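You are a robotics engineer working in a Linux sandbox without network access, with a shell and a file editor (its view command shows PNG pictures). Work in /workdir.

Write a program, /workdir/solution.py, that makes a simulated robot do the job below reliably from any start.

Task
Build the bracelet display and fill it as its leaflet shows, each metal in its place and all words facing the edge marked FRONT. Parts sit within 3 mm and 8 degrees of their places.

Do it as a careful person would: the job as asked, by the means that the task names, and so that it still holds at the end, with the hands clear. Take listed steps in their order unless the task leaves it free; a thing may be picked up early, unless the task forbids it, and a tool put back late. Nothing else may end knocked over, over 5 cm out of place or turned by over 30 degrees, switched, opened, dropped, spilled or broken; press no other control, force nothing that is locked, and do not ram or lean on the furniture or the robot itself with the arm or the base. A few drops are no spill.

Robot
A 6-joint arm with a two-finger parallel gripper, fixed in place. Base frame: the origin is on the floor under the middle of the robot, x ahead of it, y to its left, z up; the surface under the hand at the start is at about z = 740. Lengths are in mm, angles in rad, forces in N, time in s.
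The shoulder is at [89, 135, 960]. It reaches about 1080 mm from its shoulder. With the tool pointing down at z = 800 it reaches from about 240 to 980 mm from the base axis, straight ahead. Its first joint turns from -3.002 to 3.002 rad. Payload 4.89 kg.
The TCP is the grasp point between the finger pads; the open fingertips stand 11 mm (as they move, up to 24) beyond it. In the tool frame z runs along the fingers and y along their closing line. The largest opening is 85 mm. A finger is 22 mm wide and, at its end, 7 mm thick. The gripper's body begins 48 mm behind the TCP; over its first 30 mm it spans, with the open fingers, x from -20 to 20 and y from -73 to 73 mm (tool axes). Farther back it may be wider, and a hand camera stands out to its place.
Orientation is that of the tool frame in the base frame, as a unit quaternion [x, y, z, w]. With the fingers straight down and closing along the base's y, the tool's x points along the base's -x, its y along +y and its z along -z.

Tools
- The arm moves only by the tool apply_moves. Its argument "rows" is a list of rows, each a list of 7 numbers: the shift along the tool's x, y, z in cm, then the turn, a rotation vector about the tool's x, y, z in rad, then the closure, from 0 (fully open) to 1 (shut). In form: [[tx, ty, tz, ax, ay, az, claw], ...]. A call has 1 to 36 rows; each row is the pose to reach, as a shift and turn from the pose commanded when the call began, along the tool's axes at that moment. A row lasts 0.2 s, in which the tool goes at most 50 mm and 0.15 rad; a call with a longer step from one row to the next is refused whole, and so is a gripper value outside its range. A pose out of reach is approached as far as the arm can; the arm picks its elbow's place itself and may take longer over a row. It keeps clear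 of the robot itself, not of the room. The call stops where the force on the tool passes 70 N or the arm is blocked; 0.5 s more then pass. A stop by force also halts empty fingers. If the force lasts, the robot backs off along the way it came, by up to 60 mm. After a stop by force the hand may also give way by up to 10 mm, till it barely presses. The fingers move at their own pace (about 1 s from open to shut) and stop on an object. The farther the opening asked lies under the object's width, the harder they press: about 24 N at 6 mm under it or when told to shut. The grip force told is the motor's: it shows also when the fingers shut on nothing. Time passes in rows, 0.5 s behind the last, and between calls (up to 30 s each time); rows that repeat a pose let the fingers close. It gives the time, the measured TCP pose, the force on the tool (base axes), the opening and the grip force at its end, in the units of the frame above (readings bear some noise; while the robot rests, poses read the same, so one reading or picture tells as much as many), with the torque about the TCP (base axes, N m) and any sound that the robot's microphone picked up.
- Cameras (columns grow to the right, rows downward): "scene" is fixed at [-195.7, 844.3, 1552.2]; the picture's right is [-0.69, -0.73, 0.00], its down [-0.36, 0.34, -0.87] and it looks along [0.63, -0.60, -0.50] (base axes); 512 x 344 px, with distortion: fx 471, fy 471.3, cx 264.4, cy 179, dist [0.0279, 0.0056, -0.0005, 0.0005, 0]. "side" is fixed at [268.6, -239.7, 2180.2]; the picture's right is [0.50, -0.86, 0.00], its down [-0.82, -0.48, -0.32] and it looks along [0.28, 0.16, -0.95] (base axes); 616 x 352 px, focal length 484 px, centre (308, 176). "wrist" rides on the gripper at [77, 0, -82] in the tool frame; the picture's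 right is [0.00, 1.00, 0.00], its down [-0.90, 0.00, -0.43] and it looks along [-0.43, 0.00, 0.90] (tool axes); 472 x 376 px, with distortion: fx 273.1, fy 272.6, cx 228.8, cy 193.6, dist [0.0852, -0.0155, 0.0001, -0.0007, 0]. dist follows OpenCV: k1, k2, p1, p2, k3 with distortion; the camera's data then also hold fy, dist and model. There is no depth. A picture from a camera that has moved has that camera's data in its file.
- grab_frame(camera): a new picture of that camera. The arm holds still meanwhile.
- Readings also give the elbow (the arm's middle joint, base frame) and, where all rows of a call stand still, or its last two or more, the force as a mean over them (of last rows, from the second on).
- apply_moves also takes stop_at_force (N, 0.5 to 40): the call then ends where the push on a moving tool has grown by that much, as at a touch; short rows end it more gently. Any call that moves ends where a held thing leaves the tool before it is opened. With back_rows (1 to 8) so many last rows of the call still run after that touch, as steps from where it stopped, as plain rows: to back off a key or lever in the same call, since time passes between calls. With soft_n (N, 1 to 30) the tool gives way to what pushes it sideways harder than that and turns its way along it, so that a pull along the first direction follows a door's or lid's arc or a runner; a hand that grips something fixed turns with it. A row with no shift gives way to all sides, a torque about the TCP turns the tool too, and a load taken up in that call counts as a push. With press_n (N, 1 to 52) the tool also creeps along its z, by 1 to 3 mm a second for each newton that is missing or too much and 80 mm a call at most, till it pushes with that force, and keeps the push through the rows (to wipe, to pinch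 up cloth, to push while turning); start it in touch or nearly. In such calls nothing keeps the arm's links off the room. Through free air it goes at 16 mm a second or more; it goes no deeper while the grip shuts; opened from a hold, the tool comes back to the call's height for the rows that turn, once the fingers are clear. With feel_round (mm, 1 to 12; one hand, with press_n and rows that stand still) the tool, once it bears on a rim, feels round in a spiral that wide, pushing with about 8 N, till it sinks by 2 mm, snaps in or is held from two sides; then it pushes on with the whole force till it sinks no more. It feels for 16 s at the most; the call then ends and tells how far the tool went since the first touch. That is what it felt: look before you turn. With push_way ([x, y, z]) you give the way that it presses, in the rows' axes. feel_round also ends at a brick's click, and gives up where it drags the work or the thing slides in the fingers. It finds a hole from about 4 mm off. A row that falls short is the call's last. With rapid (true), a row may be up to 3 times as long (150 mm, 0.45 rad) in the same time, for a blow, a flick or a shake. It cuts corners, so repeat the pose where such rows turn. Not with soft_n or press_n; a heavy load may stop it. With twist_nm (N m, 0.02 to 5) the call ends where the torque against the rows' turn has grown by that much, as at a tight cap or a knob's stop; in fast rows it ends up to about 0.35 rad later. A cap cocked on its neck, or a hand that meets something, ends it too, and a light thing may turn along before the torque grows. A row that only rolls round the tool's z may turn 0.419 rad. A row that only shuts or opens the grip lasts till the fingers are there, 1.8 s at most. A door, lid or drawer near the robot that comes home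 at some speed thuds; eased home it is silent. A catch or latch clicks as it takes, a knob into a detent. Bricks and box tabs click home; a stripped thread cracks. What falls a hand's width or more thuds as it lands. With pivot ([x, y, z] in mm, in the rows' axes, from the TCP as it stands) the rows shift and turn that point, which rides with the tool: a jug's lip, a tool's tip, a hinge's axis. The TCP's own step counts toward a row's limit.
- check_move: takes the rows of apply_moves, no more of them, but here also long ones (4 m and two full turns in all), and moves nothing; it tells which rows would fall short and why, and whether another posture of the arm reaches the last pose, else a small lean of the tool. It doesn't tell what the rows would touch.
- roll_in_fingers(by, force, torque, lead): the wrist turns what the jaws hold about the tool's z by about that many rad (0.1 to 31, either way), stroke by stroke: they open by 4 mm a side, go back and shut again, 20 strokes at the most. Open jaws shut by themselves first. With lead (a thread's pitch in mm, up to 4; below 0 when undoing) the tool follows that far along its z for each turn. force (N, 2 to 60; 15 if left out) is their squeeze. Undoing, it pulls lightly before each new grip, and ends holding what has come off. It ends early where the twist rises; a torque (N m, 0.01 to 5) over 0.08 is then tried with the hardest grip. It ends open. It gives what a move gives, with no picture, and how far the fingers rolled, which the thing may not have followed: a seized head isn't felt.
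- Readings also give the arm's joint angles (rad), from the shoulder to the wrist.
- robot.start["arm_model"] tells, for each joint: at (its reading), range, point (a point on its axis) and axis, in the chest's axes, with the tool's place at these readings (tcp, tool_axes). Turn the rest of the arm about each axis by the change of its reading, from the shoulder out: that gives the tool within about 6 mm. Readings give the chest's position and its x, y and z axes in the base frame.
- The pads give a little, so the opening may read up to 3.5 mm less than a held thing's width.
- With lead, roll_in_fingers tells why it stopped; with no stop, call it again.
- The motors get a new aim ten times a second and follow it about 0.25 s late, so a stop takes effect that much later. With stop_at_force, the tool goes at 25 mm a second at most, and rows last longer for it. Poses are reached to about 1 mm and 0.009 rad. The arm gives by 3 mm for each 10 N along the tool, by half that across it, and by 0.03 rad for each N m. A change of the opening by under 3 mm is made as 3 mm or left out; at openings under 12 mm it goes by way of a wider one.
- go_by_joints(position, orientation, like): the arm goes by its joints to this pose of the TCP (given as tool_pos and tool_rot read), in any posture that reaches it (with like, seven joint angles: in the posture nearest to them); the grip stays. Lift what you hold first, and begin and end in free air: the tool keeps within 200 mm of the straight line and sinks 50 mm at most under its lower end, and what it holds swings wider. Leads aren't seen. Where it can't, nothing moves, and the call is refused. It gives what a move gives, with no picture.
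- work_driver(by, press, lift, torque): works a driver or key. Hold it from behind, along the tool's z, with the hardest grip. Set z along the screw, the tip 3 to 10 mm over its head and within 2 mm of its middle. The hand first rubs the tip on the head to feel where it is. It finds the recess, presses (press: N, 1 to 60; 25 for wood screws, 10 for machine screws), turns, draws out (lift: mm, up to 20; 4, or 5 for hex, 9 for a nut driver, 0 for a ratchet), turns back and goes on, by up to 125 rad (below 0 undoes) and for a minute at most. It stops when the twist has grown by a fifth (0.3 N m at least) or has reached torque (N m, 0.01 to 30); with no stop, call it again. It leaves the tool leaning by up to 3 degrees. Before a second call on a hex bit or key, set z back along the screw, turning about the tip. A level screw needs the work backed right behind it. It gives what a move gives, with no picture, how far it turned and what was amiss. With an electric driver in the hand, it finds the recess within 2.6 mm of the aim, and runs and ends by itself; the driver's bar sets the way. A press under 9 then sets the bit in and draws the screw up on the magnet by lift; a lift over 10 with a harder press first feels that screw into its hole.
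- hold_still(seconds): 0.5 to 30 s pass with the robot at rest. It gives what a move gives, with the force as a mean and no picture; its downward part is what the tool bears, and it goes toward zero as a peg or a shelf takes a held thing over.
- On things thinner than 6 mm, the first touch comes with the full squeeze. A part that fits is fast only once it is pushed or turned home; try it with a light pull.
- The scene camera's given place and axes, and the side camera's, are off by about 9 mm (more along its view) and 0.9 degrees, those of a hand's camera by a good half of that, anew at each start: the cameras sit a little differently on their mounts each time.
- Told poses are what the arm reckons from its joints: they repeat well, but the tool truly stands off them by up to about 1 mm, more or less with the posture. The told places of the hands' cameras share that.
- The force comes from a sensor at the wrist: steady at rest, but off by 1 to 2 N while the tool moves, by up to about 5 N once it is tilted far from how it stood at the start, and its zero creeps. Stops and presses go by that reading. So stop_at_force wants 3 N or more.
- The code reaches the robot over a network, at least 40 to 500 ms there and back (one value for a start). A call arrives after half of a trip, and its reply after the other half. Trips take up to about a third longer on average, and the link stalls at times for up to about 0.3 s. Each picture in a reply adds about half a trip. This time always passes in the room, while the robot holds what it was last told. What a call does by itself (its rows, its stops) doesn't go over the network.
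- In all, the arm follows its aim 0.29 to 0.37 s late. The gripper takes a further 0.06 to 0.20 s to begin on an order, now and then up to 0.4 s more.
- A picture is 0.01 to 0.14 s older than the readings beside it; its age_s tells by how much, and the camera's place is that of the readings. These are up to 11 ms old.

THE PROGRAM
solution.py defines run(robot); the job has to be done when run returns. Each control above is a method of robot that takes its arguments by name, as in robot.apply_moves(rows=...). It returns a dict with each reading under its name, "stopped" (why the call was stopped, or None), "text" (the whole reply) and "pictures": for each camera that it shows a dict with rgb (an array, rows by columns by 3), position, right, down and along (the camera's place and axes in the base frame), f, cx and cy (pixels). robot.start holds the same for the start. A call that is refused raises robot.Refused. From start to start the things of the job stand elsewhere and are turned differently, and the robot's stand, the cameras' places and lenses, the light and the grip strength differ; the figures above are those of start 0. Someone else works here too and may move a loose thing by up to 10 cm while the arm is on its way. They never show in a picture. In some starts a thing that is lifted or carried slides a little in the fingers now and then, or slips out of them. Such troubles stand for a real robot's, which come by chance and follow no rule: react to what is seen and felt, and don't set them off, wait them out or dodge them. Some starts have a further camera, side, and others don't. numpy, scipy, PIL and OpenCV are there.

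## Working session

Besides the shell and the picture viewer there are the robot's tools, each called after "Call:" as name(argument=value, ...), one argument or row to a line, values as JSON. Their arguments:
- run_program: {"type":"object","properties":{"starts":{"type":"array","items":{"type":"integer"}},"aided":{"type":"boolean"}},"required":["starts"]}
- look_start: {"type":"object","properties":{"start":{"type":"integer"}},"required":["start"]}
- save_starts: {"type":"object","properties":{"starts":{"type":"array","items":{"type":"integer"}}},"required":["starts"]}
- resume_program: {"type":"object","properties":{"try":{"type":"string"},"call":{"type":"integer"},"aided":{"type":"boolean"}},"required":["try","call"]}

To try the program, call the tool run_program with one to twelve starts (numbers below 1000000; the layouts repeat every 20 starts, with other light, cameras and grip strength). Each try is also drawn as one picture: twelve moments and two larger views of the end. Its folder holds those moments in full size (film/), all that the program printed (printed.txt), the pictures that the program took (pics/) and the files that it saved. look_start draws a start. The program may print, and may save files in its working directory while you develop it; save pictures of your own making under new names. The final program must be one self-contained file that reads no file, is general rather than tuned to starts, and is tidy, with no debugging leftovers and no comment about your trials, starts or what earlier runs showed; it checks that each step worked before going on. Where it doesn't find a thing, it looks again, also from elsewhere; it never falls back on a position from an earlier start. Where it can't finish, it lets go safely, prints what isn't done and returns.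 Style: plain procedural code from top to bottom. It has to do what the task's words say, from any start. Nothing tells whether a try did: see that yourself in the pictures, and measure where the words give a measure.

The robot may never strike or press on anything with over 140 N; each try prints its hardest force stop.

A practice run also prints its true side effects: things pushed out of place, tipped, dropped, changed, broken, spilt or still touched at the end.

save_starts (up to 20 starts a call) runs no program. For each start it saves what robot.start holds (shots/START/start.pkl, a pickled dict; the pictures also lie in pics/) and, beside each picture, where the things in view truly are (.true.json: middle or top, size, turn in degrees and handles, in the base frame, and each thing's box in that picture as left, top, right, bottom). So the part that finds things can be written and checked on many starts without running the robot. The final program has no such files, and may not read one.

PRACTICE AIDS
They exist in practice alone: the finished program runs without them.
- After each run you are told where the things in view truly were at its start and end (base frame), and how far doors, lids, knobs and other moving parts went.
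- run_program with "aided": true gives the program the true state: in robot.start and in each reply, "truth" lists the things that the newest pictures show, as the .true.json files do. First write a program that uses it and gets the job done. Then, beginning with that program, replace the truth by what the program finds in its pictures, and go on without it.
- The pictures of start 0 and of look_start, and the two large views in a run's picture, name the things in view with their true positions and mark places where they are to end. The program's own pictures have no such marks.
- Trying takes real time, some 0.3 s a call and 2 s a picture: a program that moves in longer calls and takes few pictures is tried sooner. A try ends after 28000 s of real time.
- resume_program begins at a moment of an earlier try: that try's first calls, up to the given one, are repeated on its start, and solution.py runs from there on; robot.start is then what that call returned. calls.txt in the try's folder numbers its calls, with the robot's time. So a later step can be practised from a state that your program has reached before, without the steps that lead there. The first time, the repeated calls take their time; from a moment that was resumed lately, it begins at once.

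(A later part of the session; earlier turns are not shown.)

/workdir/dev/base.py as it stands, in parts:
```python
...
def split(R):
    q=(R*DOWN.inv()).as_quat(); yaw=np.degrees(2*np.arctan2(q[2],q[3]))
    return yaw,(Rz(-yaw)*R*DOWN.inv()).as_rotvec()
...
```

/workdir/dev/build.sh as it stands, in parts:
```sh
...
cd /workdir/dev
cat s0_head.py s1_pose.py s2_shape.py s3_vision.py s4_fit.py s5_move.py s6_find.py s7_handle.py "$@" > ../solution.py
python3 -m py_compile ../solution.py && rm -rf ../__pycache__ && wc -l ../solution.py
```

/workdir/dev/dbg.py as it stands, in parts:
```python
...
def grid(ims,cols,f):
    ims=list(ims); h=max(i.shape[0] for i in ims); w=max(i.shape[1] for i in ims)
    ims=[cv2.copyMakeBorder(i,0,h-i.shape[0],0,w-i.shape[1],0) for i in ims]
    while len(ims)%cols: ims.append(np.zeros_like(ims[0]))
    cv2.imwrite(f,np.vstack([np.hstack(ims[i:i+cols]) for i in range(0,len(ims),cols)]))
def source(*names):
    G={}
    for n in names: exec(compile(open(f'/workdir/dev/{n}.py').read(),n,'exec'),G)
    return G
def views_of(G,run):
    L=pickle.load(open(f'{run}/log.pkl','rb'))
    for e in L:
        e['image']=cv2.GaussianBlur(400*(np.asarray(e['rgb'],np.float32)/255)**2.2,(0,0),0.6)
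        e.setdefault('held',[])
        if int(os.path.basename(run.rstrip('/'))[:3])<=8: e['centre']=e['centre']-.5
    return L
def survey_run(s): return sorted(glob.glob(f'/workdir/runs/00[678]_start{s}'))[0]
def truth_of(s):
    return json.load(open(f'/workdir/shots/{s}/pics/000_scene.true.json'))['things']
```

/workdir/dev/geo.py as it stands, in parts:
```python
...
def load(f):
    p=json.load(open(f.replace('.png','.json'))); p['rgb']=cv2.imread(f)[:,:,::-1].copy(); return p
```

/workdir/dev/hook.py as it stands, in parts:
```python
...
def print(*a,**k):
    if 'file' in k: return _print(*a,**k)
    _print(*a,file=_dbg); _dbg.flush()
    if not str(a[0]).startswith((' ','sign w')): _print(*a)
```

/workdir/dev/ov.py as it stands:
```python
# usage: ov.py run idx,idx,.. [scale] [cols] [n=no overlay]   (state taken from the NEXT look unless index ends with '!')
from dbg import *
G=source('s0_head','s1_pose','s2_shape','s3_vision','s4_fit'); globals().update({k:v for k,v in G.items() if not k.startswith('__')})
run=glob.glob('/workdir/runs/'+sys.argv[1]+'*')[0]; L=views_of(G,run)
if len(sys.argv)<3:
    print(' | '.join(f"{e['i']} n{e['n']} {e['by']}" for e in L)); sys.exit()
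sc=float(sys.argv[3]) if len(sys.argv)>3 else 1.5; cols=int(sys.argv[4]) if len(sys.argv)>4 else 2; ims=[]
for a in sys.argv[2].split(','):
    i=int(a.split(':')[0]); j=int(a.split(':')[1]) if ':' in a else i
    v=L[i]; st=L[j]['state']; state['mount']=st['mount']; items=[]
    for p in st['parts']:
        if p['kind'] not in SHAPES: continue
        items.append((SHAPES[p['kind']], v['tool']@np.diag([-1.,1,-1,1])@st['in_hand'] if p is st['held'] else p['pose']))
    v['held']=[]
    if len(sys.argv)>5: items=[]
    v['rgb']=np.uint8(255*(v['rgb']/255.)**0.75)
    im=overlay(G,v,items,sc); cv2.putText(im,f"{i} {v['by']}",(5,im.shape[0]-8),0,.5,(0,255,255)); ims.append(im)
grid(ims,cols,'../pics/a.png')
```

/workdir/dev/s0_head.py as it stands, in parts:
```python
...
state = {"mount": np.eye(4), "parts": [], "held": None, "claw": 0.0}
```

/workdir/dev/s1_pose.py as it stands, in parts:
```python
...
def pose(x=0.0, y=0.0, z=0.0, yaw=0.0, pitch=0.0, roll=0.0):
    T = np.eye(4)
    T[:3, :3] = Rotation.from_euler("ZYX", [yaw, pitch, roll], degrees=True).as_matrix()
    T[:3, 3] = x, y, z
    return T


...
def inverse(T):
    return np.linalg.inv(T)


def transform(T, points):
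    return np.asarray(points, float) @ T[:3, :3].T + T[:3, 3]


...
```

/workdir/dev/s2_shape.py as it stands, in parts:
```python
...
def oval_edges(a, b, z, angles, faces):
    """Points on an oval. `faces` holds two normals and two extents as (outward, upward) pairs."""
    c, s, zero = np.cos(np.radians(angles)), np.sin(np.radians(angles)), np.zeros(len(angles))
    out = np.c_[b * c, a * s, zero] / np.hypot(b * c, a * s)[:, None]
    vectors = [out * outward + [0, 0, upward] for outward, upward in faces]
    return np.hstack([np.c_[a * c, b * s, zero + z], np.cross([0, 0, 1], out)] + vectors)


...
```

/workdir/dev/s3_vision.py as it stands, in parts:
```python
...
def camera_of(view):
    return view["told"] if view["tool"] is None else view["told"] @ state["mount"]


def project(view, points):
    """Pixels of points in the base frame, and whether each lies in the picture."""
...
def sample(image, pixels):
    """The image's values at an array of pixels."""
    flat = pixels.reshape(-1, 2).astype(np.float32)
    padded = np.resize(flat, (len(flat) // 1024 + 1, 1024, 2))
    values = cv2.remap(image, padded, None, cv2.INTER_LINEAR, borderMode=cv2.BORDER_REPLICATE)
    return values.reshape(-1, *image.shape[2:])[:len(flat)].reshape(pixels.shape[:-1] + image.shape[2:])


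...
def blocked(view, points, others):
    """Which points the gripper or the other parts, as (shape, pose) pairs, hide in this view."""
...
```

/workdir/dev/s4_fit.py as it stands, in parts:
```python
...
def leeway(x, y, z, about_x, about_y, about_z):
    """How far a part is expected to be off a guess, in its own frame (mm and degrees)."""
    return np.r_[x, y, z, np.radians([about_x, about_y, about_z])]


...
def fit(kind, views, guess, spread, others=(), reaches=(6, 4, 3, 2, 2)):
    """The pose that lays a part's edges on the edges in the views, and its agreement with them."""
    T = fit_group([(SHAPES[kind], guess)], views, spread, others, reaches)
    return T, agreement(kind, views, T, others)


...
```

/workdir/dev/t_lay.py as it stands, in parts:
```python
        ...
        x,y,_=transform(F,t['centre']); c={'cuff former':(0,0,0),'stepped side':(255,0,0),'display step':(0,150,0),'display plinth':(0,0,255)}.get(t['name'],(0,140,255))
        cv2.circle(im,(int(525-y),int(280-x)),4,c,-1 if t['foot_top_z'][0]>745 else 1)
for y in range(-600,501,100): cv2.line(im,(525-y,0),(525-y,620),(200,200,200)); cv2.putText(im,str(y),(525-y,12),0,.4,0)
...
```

```bash
cd /workdir/runs; cat 010_start0/dbg.txt; echo; sed -n '/== side/,$p' 010_start3/dbg.txt; grep -n "stopped" 010_start3/trace.txt | cut -c1-220
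```

```text
[6] plinth 0.72 [0.19 0.78] 666.8 -17.6 739.9 | -169.3 0.0 0.0
[9] found side 0.70 757.9 304.2 763.9 | -7.7 -0.2 0.0
[9] found side 0.61 799.6 298.8 763.9 | -7.7 -0.3 0.2
[9] found step 0.52 647.0 318.8 757.5 | 82.3 -0.1 -0.9
[9] found step 0.49 567.5 329.4 758.2 | 82.4 0.0 -1.7
[9] found sign 0.59 710.6 308.7 751.9 | 82.3 -0.0 0.0
[9] found board 0.78 676.4 315.0 738.9 | 82.3 0.0 0.0
sign words [0.0, np.float64(0.7910420531086586)]
[15] found board 0.66 679.7 -325.2 739.0 | 89.9 -0.0 0.0
[15] found former 0.56 784.9 -235.3 747.6 | 89.7 0.7 0.4
[15] found former 0.53 784.8 -325.1 747.8 | 89.8 0.1 0.6
[15] found former 0.53 714.7 -325.0 747.8 | 90.1 -0.3 0.4
[15] found former 0.52 714.8 -235.6 747.9 | 90.1 0.8 0.6
[15] found former 0.50 719.8 -432.1 747.6 | 10.8 -0.2 0.7
[15] found former 0.49 813.0 -447.2 747.4 | 154.4 -0.6 -0.4
[15] found cuff 0.47 441.6 -278.4 743.5 | 15.8 1.2 -1.0
[15] found cuff 0.44 646.5 -235.6 746.7 | -90.6 -2.5 4.9
[15] found cuff 0.43 645.0 -415.2 747.7 | -91.4 -0.8 -1.7
[15] found cuff 0.37 566.5 -361.6 745.8 | -121.5 1.1 4.7
[15] found cuff 0.36 574.3 -234.9 745.0 | -91.4 0.2 -0.0
[15] found cuff 0.36 646.6 -326.2 745.4 | -93.7 0.3 4.9
[15] aluminium[ 0.28 -0.52] 441.6 -278.4 743.5 | 15.8 1.2 -1.0
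[15] aluminium[ 0.4  -0.52] 574.3 -234.9 745.0 | -91.4 0.2 -0.0
[15] brass[ 0.75 -1.51] 566.5 -361.6 745.8 | -121.5 1.1 4.7
[15] brass[ 0.83 -1.58] 646.6 -326.2 745.4 | -93.7 0.3 4.9
[15] copper[ 0.42 -0.52] 646.5 -235.6 746.7 | -90.6 -2.5 4.9
[15] copper[ 1.07 -1.12] 645.0 -415.2 747.7 | -91.4 -0.8 -1.7
[15] == side None [-113.    0.   18.] 757.9 304.2 763.9 | -7.7 -0.2 0.0
[17]   refit side 0.60 d -0.2 0.3 -0.2 | -0.1 0.3 -0.0
  grasp yaw 90 z 69 room 6.2
[18]   refit side 0.61 d 0.0 0.0 0.0 | 0.1 0.0 0.0
[19]   hold 0.63 d -0.1 -0.3 0.6 | -0.0 -0.0 -0.3
[21]   display d 0.5 -0.5 0.2 | 0.0 0.0 -0.0
[22]   hold 0.70 d 0.0 1.5 -0.9 | -0.0 0.0 1.1
[22]   down stopped in row 10: d -0.3 0.1 11.0 | 0.2 0.2 -0.1
[23]   hold 0.71 d 0.0 -0.2 0.3 | -0.0 0.0 -0.1
[23]   felt None d 0.7 0.9 2.0 | -0.7 0.7 -0.4
[24]   hold 0.59 d 0.1 -1.1 0.9 | -0.0 0.0 0.8
[26]   display d -0.1 -1.0 -0.2 | 0.3 -0.0 -0.0
[27]   hold 0.54 d -0.1 0.2 0.3 | -0.0 0.0 0.4
[27]   down stopped in row 17: d 0.0 0.4 4.3 | 0.4 -0.3 -0.2
[28]   hold 0.56 d -0.1 0.1 0.0 | 0.0 0.0 0.1
[28]   felt stopped in row 2: it sank and bears again, or is held from t d -0.8 -0.6 -3.4 | 0.1 -1.2 -0.2
[29]   hold 0.68 d -0.1 -0.7 0.1 | -0.1 0.0 -1.4
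[31]   display d 0.1 0.1 -0.3 | 0.1 0.0 -0.0
[31]   refit side 0.66 d -0.2 0.6 3.4 | 0.0 0.3 0.0
[31]   placed d 0.5 0.4 -0.5 | 0.1 0.0 -0.2
[31] == side None [113.   0.  18.] 799.6 298.8 763.9 | -7.7 -0.3 0.2
[33]   refit side 0.61 d -0.2 0.3 -0.6 | -0.2 0.3 -0.1
  grasp yaw 90 z 69 room 45.4
[34]   refit side 0.59 d -0.1 0.3 0.2 | -0.0 -0.1 0.3
[35]   hold 0.72 d -0.1 -0.3 0.9 | -0.0 -0.0 -0.2
[37]   display d 0.2 -0.5 0.4 | -0.1 -0.0 0.0
[38]   hold 0.72 d 0.0 0.4 -4.6 | 0.0 0.0 -0.3
[38]   down stopped in row 13: d 0.1 -0.1 7.0 | 0.0 -0.0 0.2
[39]   hold 0.68 d 0.0 -0.2 -0.5 | 0.0 -0.0 -0.4
[39]   felt None d 0.6 2.4 -7.1 | -0.1 0.1 -0.1
[40]   hold 0.74 d 0.2 -0.6 1.6 | 0.2 -0.0 -0.7
[42]   display d -1.2 -1.3 -0.2 | 0.2 -0.0 -0.0
[42]   refit side 0.65 d 0.0 0.2 5.7 | 0.0 -0.1 1.3
[42]   placed d -0.6 0.7 -0.3 | -0.1 -0.1 -0.0
[42] == step None [  0.  -57.5  44. ] 567.5 329.4 758.2 | 82.4 0.0 -1.7
[44]   refit step 0.47 d 0.4 0.1 0.0 | -0.1 -0.1 -0.3
  grasp yaw 0 z 21 room 7.8
[45]   refit step 0.49 d -0.0 0.0 0.0 | 0.1 0.1 0.1
[46]   hold 0.50 d -0.1 -0.4 -0.6 | 0.0 0.1 0.0
[48]   display d -0.5 -0.2 0.5 | 0.1 0.1 -0.0
[48]   refit side 0.34 d -0.2 0.0 0.1 | 0.6 -0.0 0.0
[48]   refit side 0.56 d 0.1 0.1 -0.1 | 0.0 -0.0 -0.1
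[49]   hold 0.43 d -0.3 -0.0 0.3 | -0.1 0.2 0.0
[49]   down stopped in row 15: d -0.4 -0.2 0.8 | -0.2 0.1 0.0
[50]   hold 0.43 d -0.2 0.1 0.2 | -0.1 0.5 0.0
[52]   display d 0.0 0.1 -0.5 | -0.1 0.0 0.0
[52]   refit step 0.41 d 0.2 -0.3 -1.1 | -0.1 -0.4 -1.4
[52]   placed d 0.5 1.3 0.2 | 0.0 -0.3 1.4
[52] == step None [ 0.  22.5 80. ] 647.0 318.8 757.5 | 82.3 -0.1 -0.9
[54]   refit step 0.44 d 0.4 0.5 0.5 | -0.0 -0.0 0.6
  grasp yaw 180 z 21 room 2.6
[55]   refit step 0.46 d 0.1 -0.1 0.2 | 0.1 0.1 -1.0
[56]   hold 0.44 d 0.2 -0.0 0.0 | -0.0 0.5 -0.0
[58]   display d -0.2 0.2 0.0 | 0.0 0.0 -0.1
[58]   refit side 0.62 d -0.0 0.2 0.3 | -0.2 -0.0 0.1
[58]   refit side 0.33 d 0.0 -0.3 0.0 | -0.2 0.0 0.0
[59]   hold 0.47 d -0.6 -0.1 -0.3 | -0.1 -0.5 0.0
[59]   down stopped in row 16: d 0.2 -0.2 0.7 | -0.0 0.0 0.1
[60]   hold 0.46 d 0.1 -0.0 0.0 | -0.0 -0.1 0.0
[62]   display d -0.1 -0.2 -0.4 | -0.1 0.0 0.1
[62]   refit step 0.44 d 0.1 -0.1 -0.2 | 0.2 0.2 -0.3
[62]   placed d -0.3 1.1 0.8 | 0.3 -0.2 -0.4
[62] == former None [-68.  -57.5  53. ] 784.9 -235.3 747.6 | 89.7 0.7 0.4
[64]   refit former 0.36 d 0.2 0.4 0.5 | -0.8 0.6 0.3
  grasp yaw 0 z 32 room 8.6
[65]   refit former 0.39 d -0.1 -0.2 -0.0 | 0.4 0.1 -0.3
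[66]   hold 0.43 d -0.8 0.1 0.9 | 0.9 -0.1 -0.1
[68]   display d -0.2 -0.4 0.4 | -0.1 0.0 -0.0
[68]   refit step 0.40 d -0.1 -0.1 0.1 | 0.2 -0.1 0.0
[69]   hold 0.50 d -0.2 0.0 0.2 | -0.1 0.2 -0.1
[69]   down stopped in row 6:  d 0.8 -0.0 9.3 | -0.3 -0.1 0.2
[70]   hold 0.53 d -0.1 0.0 0.1 | -0.0 0.1 -0.0
[70]   felt stopped in row 2: it sank and bears again, or is held from t d -0.8 0.4 0.9 | -0.3 -0.2 0.2
[71]   hold 0.57 d -0.3 -0.1 0.1 | 0.7 1.5 -0.2
[73]   display d 0.1 -0.1 -0.1 | 0.0 -0.1 0.0
[73]   refit former 0.30 d 0.2 0.1 0.2 | 0.6 0.3 0.2
[73]   placed d 1.3 1.2 1.2 | 1.2 -1.9 -0.2
[73] == former None [  0.  -57.5  53. ] 784.8 -325.1 747.8 | 89.8 0.1 0.6
[75]   refit former 0.35 d -0.1 0.1 0.5 | -0.5 1.1 0.1
  grasp yaw 0 z 32 room 8.8
[76]   refit former 0.36 d -0.3 -0.0 -0.1 | 0.6 0.4 -0.5
[77]   hold 0.40 d -0.7 0.3 0.7 | 0.2 -0.5 -0.3
[79]   display d 0.2 0.1 0.2 | 0.0 0.0 0.1
[79]   refit step 0.41 d 0.0 -0.3 0.4 | 0.1 0.1 0.1
[80]   hold 0.42 d -0.2 0.0 0.3 | -0.1 0.4 0.1
[80]   down stopped in row 15: d -0.0 0.4 1.3 | 0.3 -0.0 -0.1
[81]   hold 0.46 d -0.2 -0.0 -0.1 | 0.2 1.4 -0.2
[83]   display d -0.2 -0.1 -0.5 | -0.2 -0.1 0.0
[83]   refit former 0.28 d 0.3 -0.2 -0.1 | 0.1 -0.1 0.1
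[83]   placed d 0.6 1.9 1.6 | 1.0 -1.4 0.1
[83] == former None [ 68.  -57.5  53. ] 714.7 -325.0 747.8 | 90.1 -0.3 0.4
[85]   refit former 0.25 d -0.9 -0.6 1.8 | -0.2 1.6 -1.2
[85] == former None [ 68.  -57.5  53. ] 714.7 -325.0 747.8 | 90.1 -0.3 0.4
[87]   refit former 0.04 d -0.0 -0.0 -0.0 | -1.5 1.1 0.6
FAILED former 47.7 None
cpu 31

[15] == side None [-113.    0.   18.] 396.4 748.1 763.6 | 45.7 -0.1 0.1
[17]   refit side 0.63 d -0.4 0.0 0.1 | -0.0 0.0 -0.2
  grasp yaw 90 z 69 room 28.3
[18]   refit side 0.62 d -0.0 0.1 0.0 | -0.1 -0.1 0.1
[19]   hold 0.73 d 0.6 -0.1 0.9 | 0.2 0.1 0.1
[21]   display d 0.1 0.1 0.2 | 0.1 0.0 -0.0
[22]   hold 0.65 d 0.1 0.1 -0.1 | 0.1 0.0 0.1
[22]   down stopped in row 20: d -0.3 -0.5 0.2 | 0.4 -0.2 0.3
[23]   hold 0.66 d -0.0 -0.1 0.1 | 0.1 0.0 -0.0
[25]   display d 0.3 0.1 -0.0 | -0.1 0.0 -0.0
[25]   refit side 0.66 d 0.1 -0.0 -1.2 | 0.0 -0.4 -0.3
[25]   placed d -0.5 -0.4 -0.9 | 0.6 -0.0 -0.1
[25] == side None [113.   0.  18.] 104.5 965.9 763.7 | -161.9 0.2 0.7
[27]   refit side 0.14 d 0.3 -0.9 0.5 | -0.3 -0.2 -0.8
[27] == side None [113.   0.  18.] 104.5 965.9 763.7 | -161.9 0.2 0.7
[29]   refit side 0.13 d -0.1 -0.2 0.8 | 0.2 0.2 -0.3
FAILED side 24.4 None
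cpu 24
66:66 creep<insert<<genexpr> 20 {'stop_at_force': 4} 133.8 [425.6, 404.2, 825.7] [0.2, -0.5, 0.2] [0.13, 0.01, -0.01] 10.0 24.0 {'stopped': "stopped in row 20: the force on the tool changed by as much as was asked; the c
```

```bash
cd /workdir/dev; python3 ov.py 010_start0 63:66,64:66,65:66,69,72:74,84 1.6 3
```

```text
(no output)
```

View /workdir/pics/a.png

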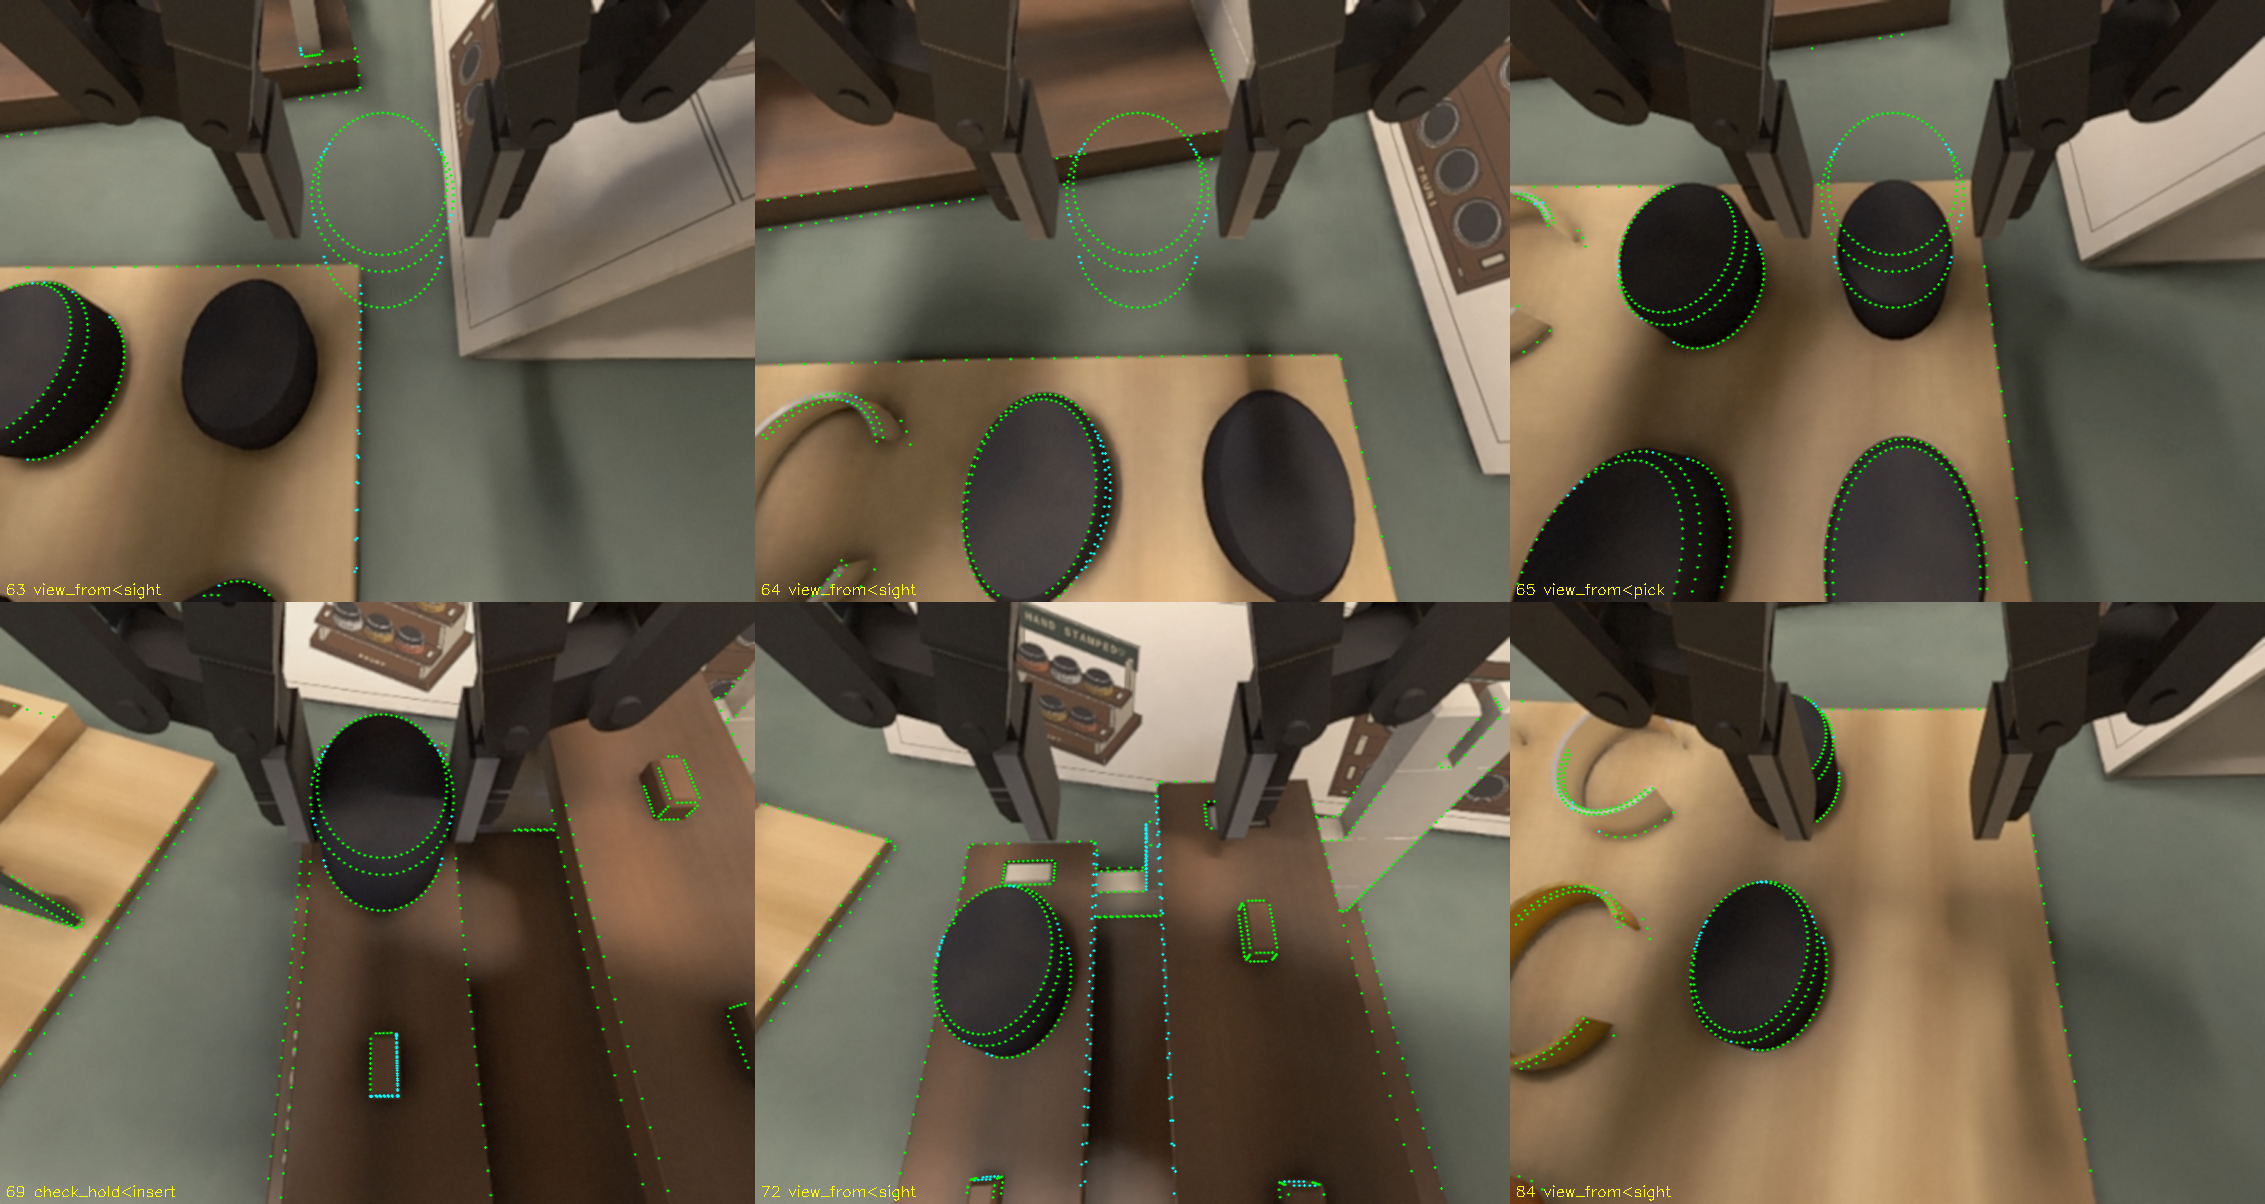

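```bash
cd /workdir/dev; cat > t_cuffs.py <<'E'
from dbg import *
G=source('s0_head','s1_pose','s2_shape','s3_vision','s4_fit'); globals().update({k:v for k,v in G.items() if not k.startswith('__')})
ims=[]
for run in sys.argv[1:]:
    L=views_of(G,glob.glob('/workdir/runs/'+run)[0]); st=L[16]['state']; state['mount']=st['mount']
    for p in st['parts']:
        if p['kind']!='cuff': continue
        vs=sorted(L[10:16],key=lambda v:np.linalg.norm(project(v,p['pose'][:3,3])[0]-[230,150]))[:2]
        col=[]
        for v in vs:
            c=project(v,transform(p['pose'],[0,0,8]))[0]
            M=np.array([[-2.4,0,120+2.4*c[0]],[0,-2.4,120+2.4*c[1]]]); col.append(cv2.warpAffine(v['rgb'][...,::-1].copy(),M,(240,240),flags=cv2.INTER_CUBIC))
        im=np.vstack(col); cv2.putText(im,p['metal'][:3]+' %d %d'%tuple(p['pose'][:2,3]),(2,14),0,.45,(255,0,0)); ims.append(im)
grid(ims,6,'../pics/a.png')
E
python3 t_cuffs.py 010_start0 010_start3; grep "cuff\|alum\|brass\|copper" ../runs/010_start3/dbg.txt
```

```text
[15] found cuff 0.51 767.9 108.6 747.9 | -45.6 0.2 -0.6
[15] found cuff 0.51 665.1 186.2 747.1 | -178.2 0.6 3.2
[15] found cuff 0.43 647.6 38.6 741.8 | -154.7 2.5 -2.1
[15] found cuff 0.37 757.6 223.0 746.1 | -48.4 -0.6 6.9
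[15] found cuff 0.34 694.9 288.4 746.3 | -45.1 -0.3 0.9
[15] found cuff 0.34 820.5 155.4 746.0 | -42.3 -0.6 -3.1
[15] aluminium[ 0.36 -0.3 ] 665.1 186.2 747.1 | -178.2 0.6 3.2
[15] aluminium[ 0.52 -0.47] 694.9 288.4 746.3 | -45.1 -0.3 0.9
[15] brass[ 0.94 -1.54] 757.6 223.0 746.1 | -48.4 -0.6 6.9
[15] brass[ 0.6  -1.13] 647.6 38.6 741.8 | -154.7 2.5 -2.1
[15] copper[ 1.05 -0.97] 820.5 155.4 746.0 | -42.3 -0.6 -3.1
[15] copper[ 1.21 -1.11] 767.9 108.6 747.9 | -45.6 0.2 -0.6
```

View /workdir/pics/a.png

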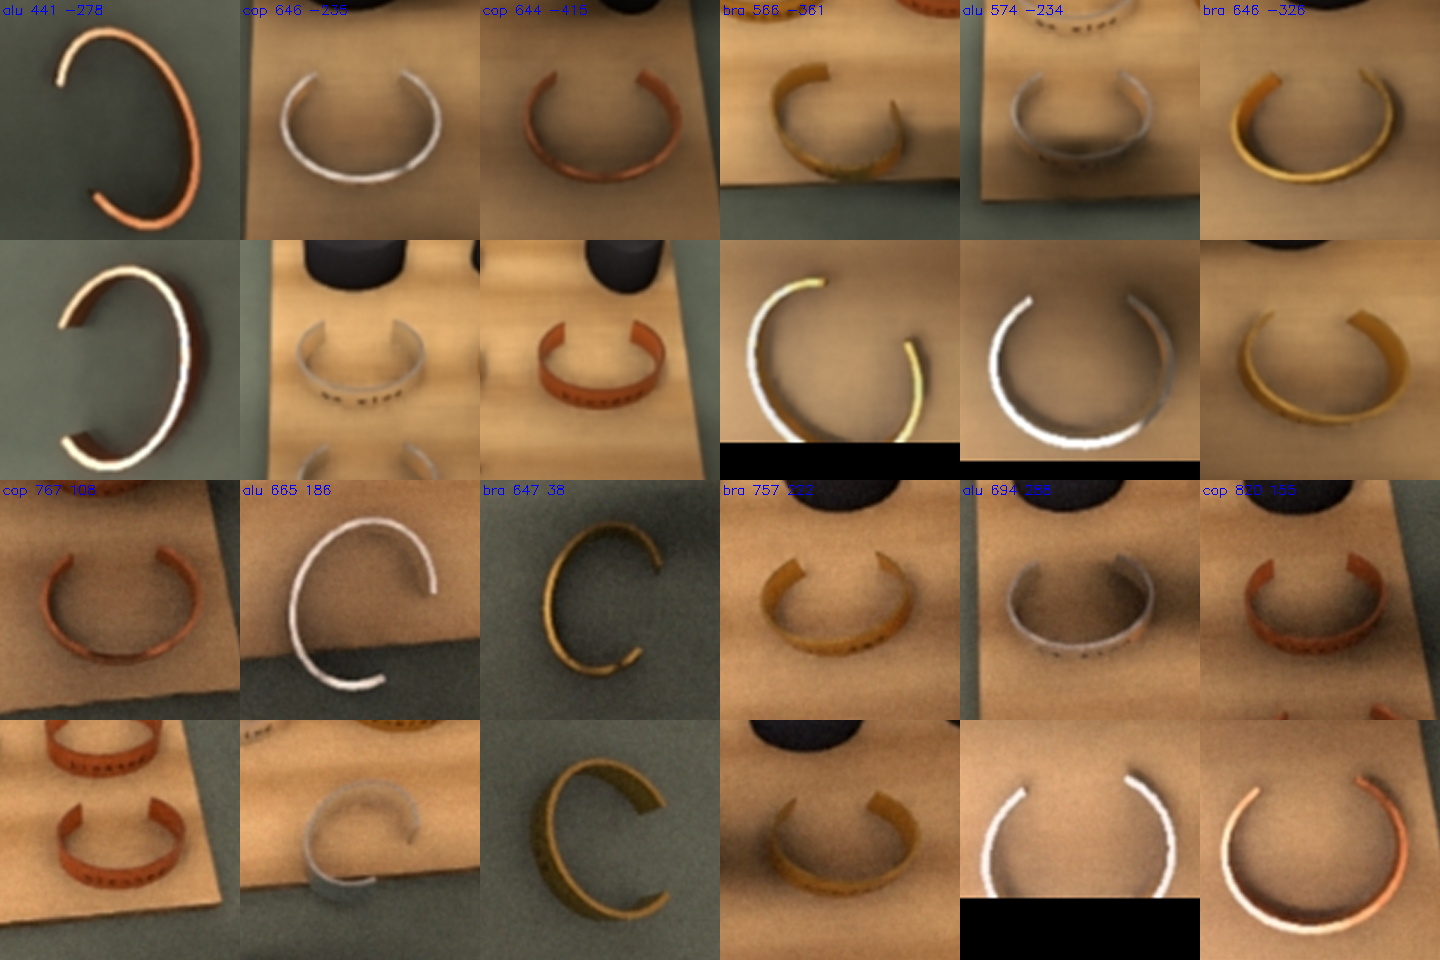

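```bash
cd /workdir/dev; cat > t_metal.py <<'E'
from dbg import *
G=source('s0_head','s1_pose','s2_shape','s3_vision','s4_fit'); globals().update({k:v for k,v in G.items() if not k.startswith('__')})
cal=pickle.load(open('cal.pkl','rb'))
def tint(views,T):
    rows=oval_edges(29.8,22.3,7.5,np.linspace(130,410,57),[(1,0)]); out=[]
    for v in views:
        eye=transform(inverse(T),camera_of(v)[:3,3])-rows[:,:3]
        slant=(eye*rows[:,6:9]).sum(1)/np.linalg.norm(eye,axis=1)
        r=rows[np.abs(slant)>0.25]; side=np.sign(slant[np.abs(slant)>.25])[:,None]*r[:,6:9]
        wall=transform(T,r[:,:3]+side); ground=transform(T,r[:,:3]+side*9-[0,0,7.5])
        (a,ia),(b,ib)=project(v,wall),project(v,ground); ok=ia&ib&~blocked(v,wall,())&~blocked(v,ground,())
        out.append(np.log(sample(v['image'],a[ok])+1)-np.log(sample(v['image'],b[ok])+1))
    o=np.vstack(out); return np.median(o[:,[0,2]]-o[:,[1]],0),len(o)
im=np.full((500,700,3),255,np.uint8)
for s in range(20):
    V=views_of(G,survey_run(s))[:9]; P,state['mount']=cal[s]
    for t in truth_of(s):
        if 'wide' not in t['name']: continue
        T=pose(*t['centre'],t['yaw'])@pose(0,2,-7.5)
        T,a=fit('cuff',V[6:],T,leeway(.5,.5,.5,4,4,1) if t['tilt'] else leeway(.4,.4,.2,.1,.1,.5))
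        f,n=tint(V[6:],T); c={'a':(200,100,0),'b':(0,200,200),'c':(0,0,255)}[t['name'][0]]
        if n<10: print(s,t['name'],n); continue
        cv2.circle(im,(int(200+f[0]*300),int(100-f[1]*250)),5,c,-1 if t['foot_top_z'][0]>745 else 1); cv2.putText(im,str(s),(int(205+f[0]*300),int(100-f[1]*250)),0,.3,0)
for x in np.arange(-.4,1.4,.2): cv2.putText(im,'%.1f'%x,(int(200+x*300)-8,12),0,.4,0)
for x in np.arange(-1.4,.4,.2): cv2.putText(im,'%.1f'%x,(0,int(100-x*250)+4),0,.4,0)
cv2.imwrite('../pics/a.png',im)
E
python3 t_metal.py
```

```text
0 brass wide cuff 7
1 copper wide cuff 0
3 brass wide cuff 0
8 aluminium wide cuff 5
10 brass wide cuff 0
11 aluminium wide cuff 6
15 aluminium wide cuff 0
19 aluminium wide cuff 8
19 brass wide cuff 0
numpy/_core/fromnumeric.py:3860: RuntimeWarning: Mean of empty slice.
  return _methods._mean(a, axis=axis, dtype=dtype,
numpy/_core/_methods.py:136: RuntimeWarning: invalid value encountered in divide
  ret = um.true_divide(
```

View /workdir/pics/a.png

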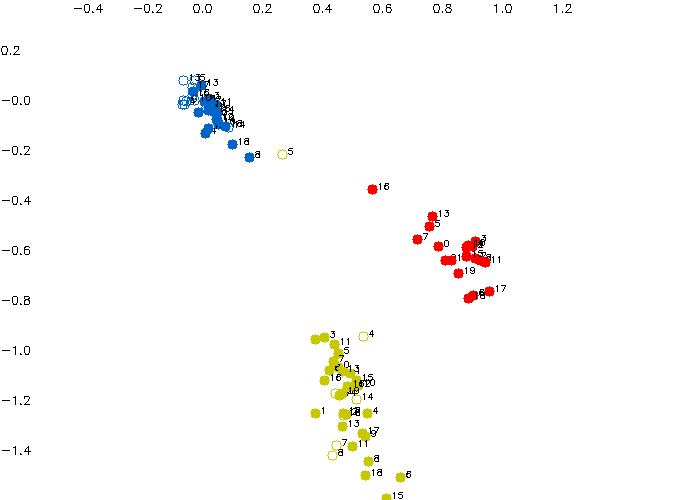

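```bash
cd /workdir/dev; python3 ov.py 010_start0 19:20,24:25,40:40 1.5 3; grep -n "insert" ../runs/010_start0/trace.txt | sed -n 1,40p | grep "creep\|press" | cut -c1-260
```

```text
61:61 creep<insert<<genexpr> 21 {'stop_at_force': 4} 115.6 [781.2, -17.7, 838.6] [0.7, 0.2, -0.6] [-0.03, 0.05, 0.0] 9.9 24.0 {'stopped': "stopped in row 10: the force on the tool changed by as much as was asked; the commanded pose now lies on the row's line, 
63:63 insert<<genexpr><do_job 2 {'press_n': 10, 'feel_round': 3} 133.1 [782.2, -18.4, 829.6] [-0.6, -2.2, 6.6] [-0.04, 0.15, 0.2] 9.9 23.8 {'mean force': [-0.01, -0.64, 7.07], 'the tool went since the first touch': [0.5, 0.4, -7.7]}
77:77 creep<insert<<genexpr> 20 {'stop_at_force': 4} 149.2 [782.0, -18.6, 829.7] [0.4, -0.1, 0.7] [-0.05, 0.08, 0.0] 9.9 24.0 {'stopped': "stopped in row 17: the force on the tool changed by as much as was asked; the commanded pose now lies on the row's line, 
79:79 insert<<genexpr><do_job 2 {'press_n': 10, 'feel_round': 3} 156.9 [780.9, -17.7, 822.0] [0.5, -0.4, 2.6] [0.21, 0.1, 0.02] 9.9 23.7 {'stopped': 'stopped in row 2: it sank and bears again, or is held from two sides; the commanded pose is now the measured o
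124:124 creep<insert<<genexpr> 20 {'stop_at_force': 4} 221.1 [558.9, -59.1, 837.0] [0.8, 0.1, -0.7] [-0.01, 0.11, 0.0] 9.9 23.2 {'stopped': "stopped in row 13: the force on the tool changed by as much as was asked; the commanded pose now lies on the row's line
126:126 insert<<genexpr><do_job 2 {'press_n': 10, 'feel_round': 3} 239.4 [561.5, -59.1, 822.9] [-1.8, 3.8, 6.7] [0.14, 0.1, 0.2] 9.9 24.2 {'mean force': [-0.06, -0.43, 7.05], 'the tool went since the first touch': [2.6, 0.1, -2.8]}
169:169 creep<insert<<genexpr> 16 {'stop_at_force': 4} 296.8 [655.0, 40.5, 806.9] [0.8, -0.1, 0.8] [-0.04, 0.19, 0.04] 54.1 23.6 {'stopped': "stopped in row 15: the force on the tool changed by as much as was asked; the commanded pose now lies on the row's lin
212:212 creep<insert<<genexpr> 16 {'stop_at_force': 4} 353.5 [672.5, -37.0, 842.2] [0.5, -0.5, 1.1] [0.09, 0.14, 0.01] 54.1 23.6 {'stopped': "stopped in row 16: the force on the tool changed by as much as was asked; the commanded pose now lies on the row's lin
252:252 creep<insert<<genexpr> 15 {'stop_at_force': 4} 403.3 [723.2, 54.5, 832.8] [0.1, -0.9, 1.0] [0.11, 0.01, 0.01] 39.7 23.7 {'stopped': "stopped in row 6: the force on the tool changed by as much as was asked; the commanded pose now lies on the row's line,
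254:254 insert<<genexpr><do_job 2 {'press_n': 10, 'feel_round': 3} 408.2 [721.8, 54.6, 824.3] [-0.2, -0.6, 2.1] [0.07, -0.02, 0.0] 39.7 23.4 {'stopped': 'stopped in row 2: it sank and bears again, or is held from two sides; the commanded pose is now the measur
```

View /workdir/pics/a.png

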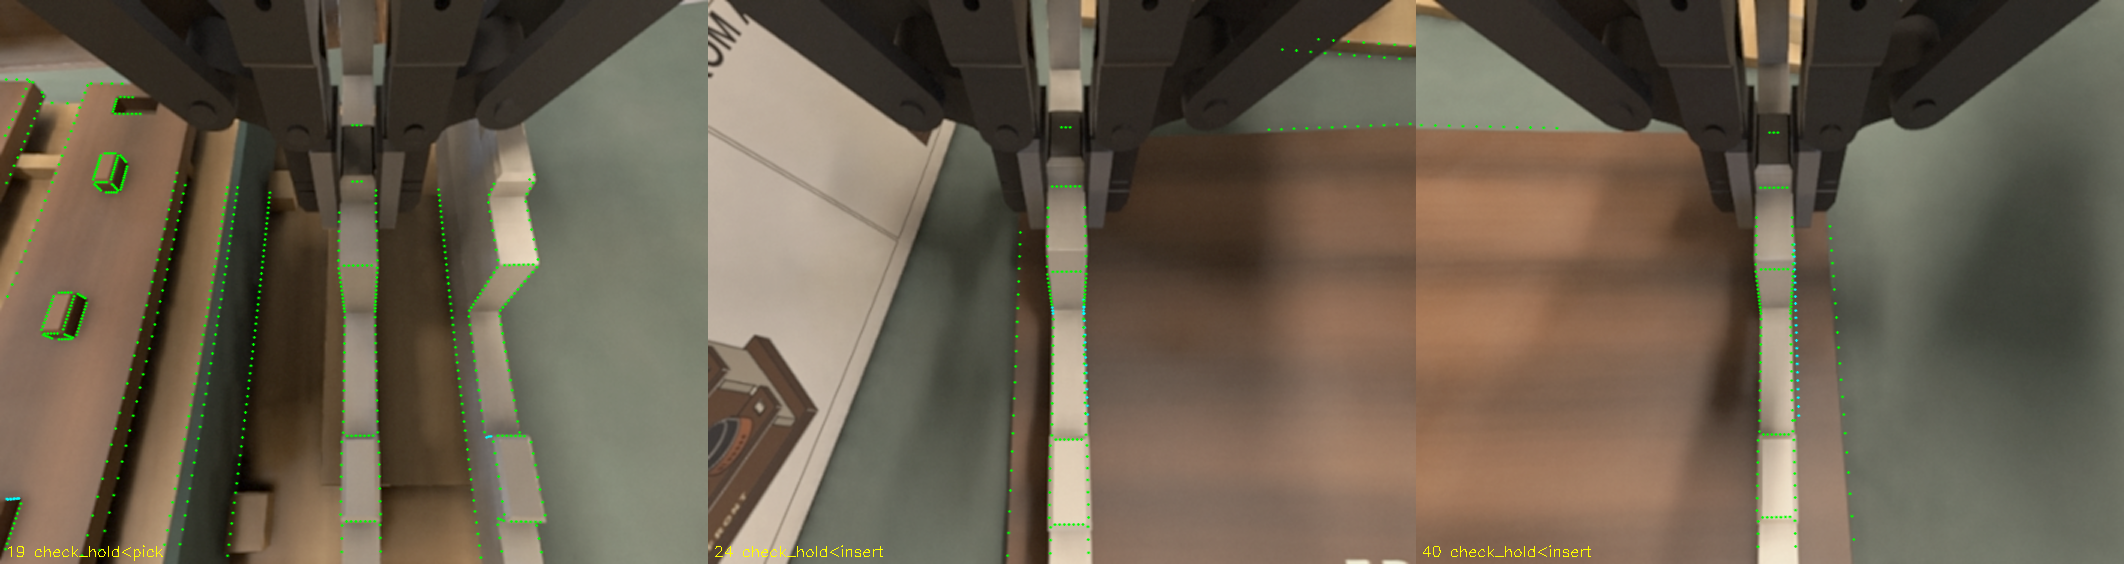

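```bash
cd /workdir/dev; cat > zoom.py <<'E'
# zoom.py scale cols run:idx:x0:y0:x1:y1 ...  (coordinates in the 180-rotated picture)
from dbg import *
sc=float(sys.argv[1]); ims=[]
for a in sys.argv[3:]:
    run,i,x0,y0,x1,y1=a.split(':'); L=pickle.load(open(glob.glob('/workdir/runs/'+run+'*')[0]+'/log.pkl','rb'))
    im=L[int(i)]['rgb'][::-1,::-1,::-1][int(y0):int(y1),int(x0):int(x1)]
    ims.append(cv2.resize(np.uint8(255*(im/255.)**.85),None,fx=sc,fy=sc,interpolation=cv2.INTER_CUBIC))
grid(ims,int(sys.argv[2]),'../pics/a.png')
E
python3 zoom.py 2.6 6 010_start0:19:205:0:275:376 010_start0:22:205:0:275:376 010_start3:19:210:0:290:376 010_start3:22:210:0:290:376 010_start0:19:300:0:380:376 010_start0:48:100:0:240:376
```

```text
(no output)
```

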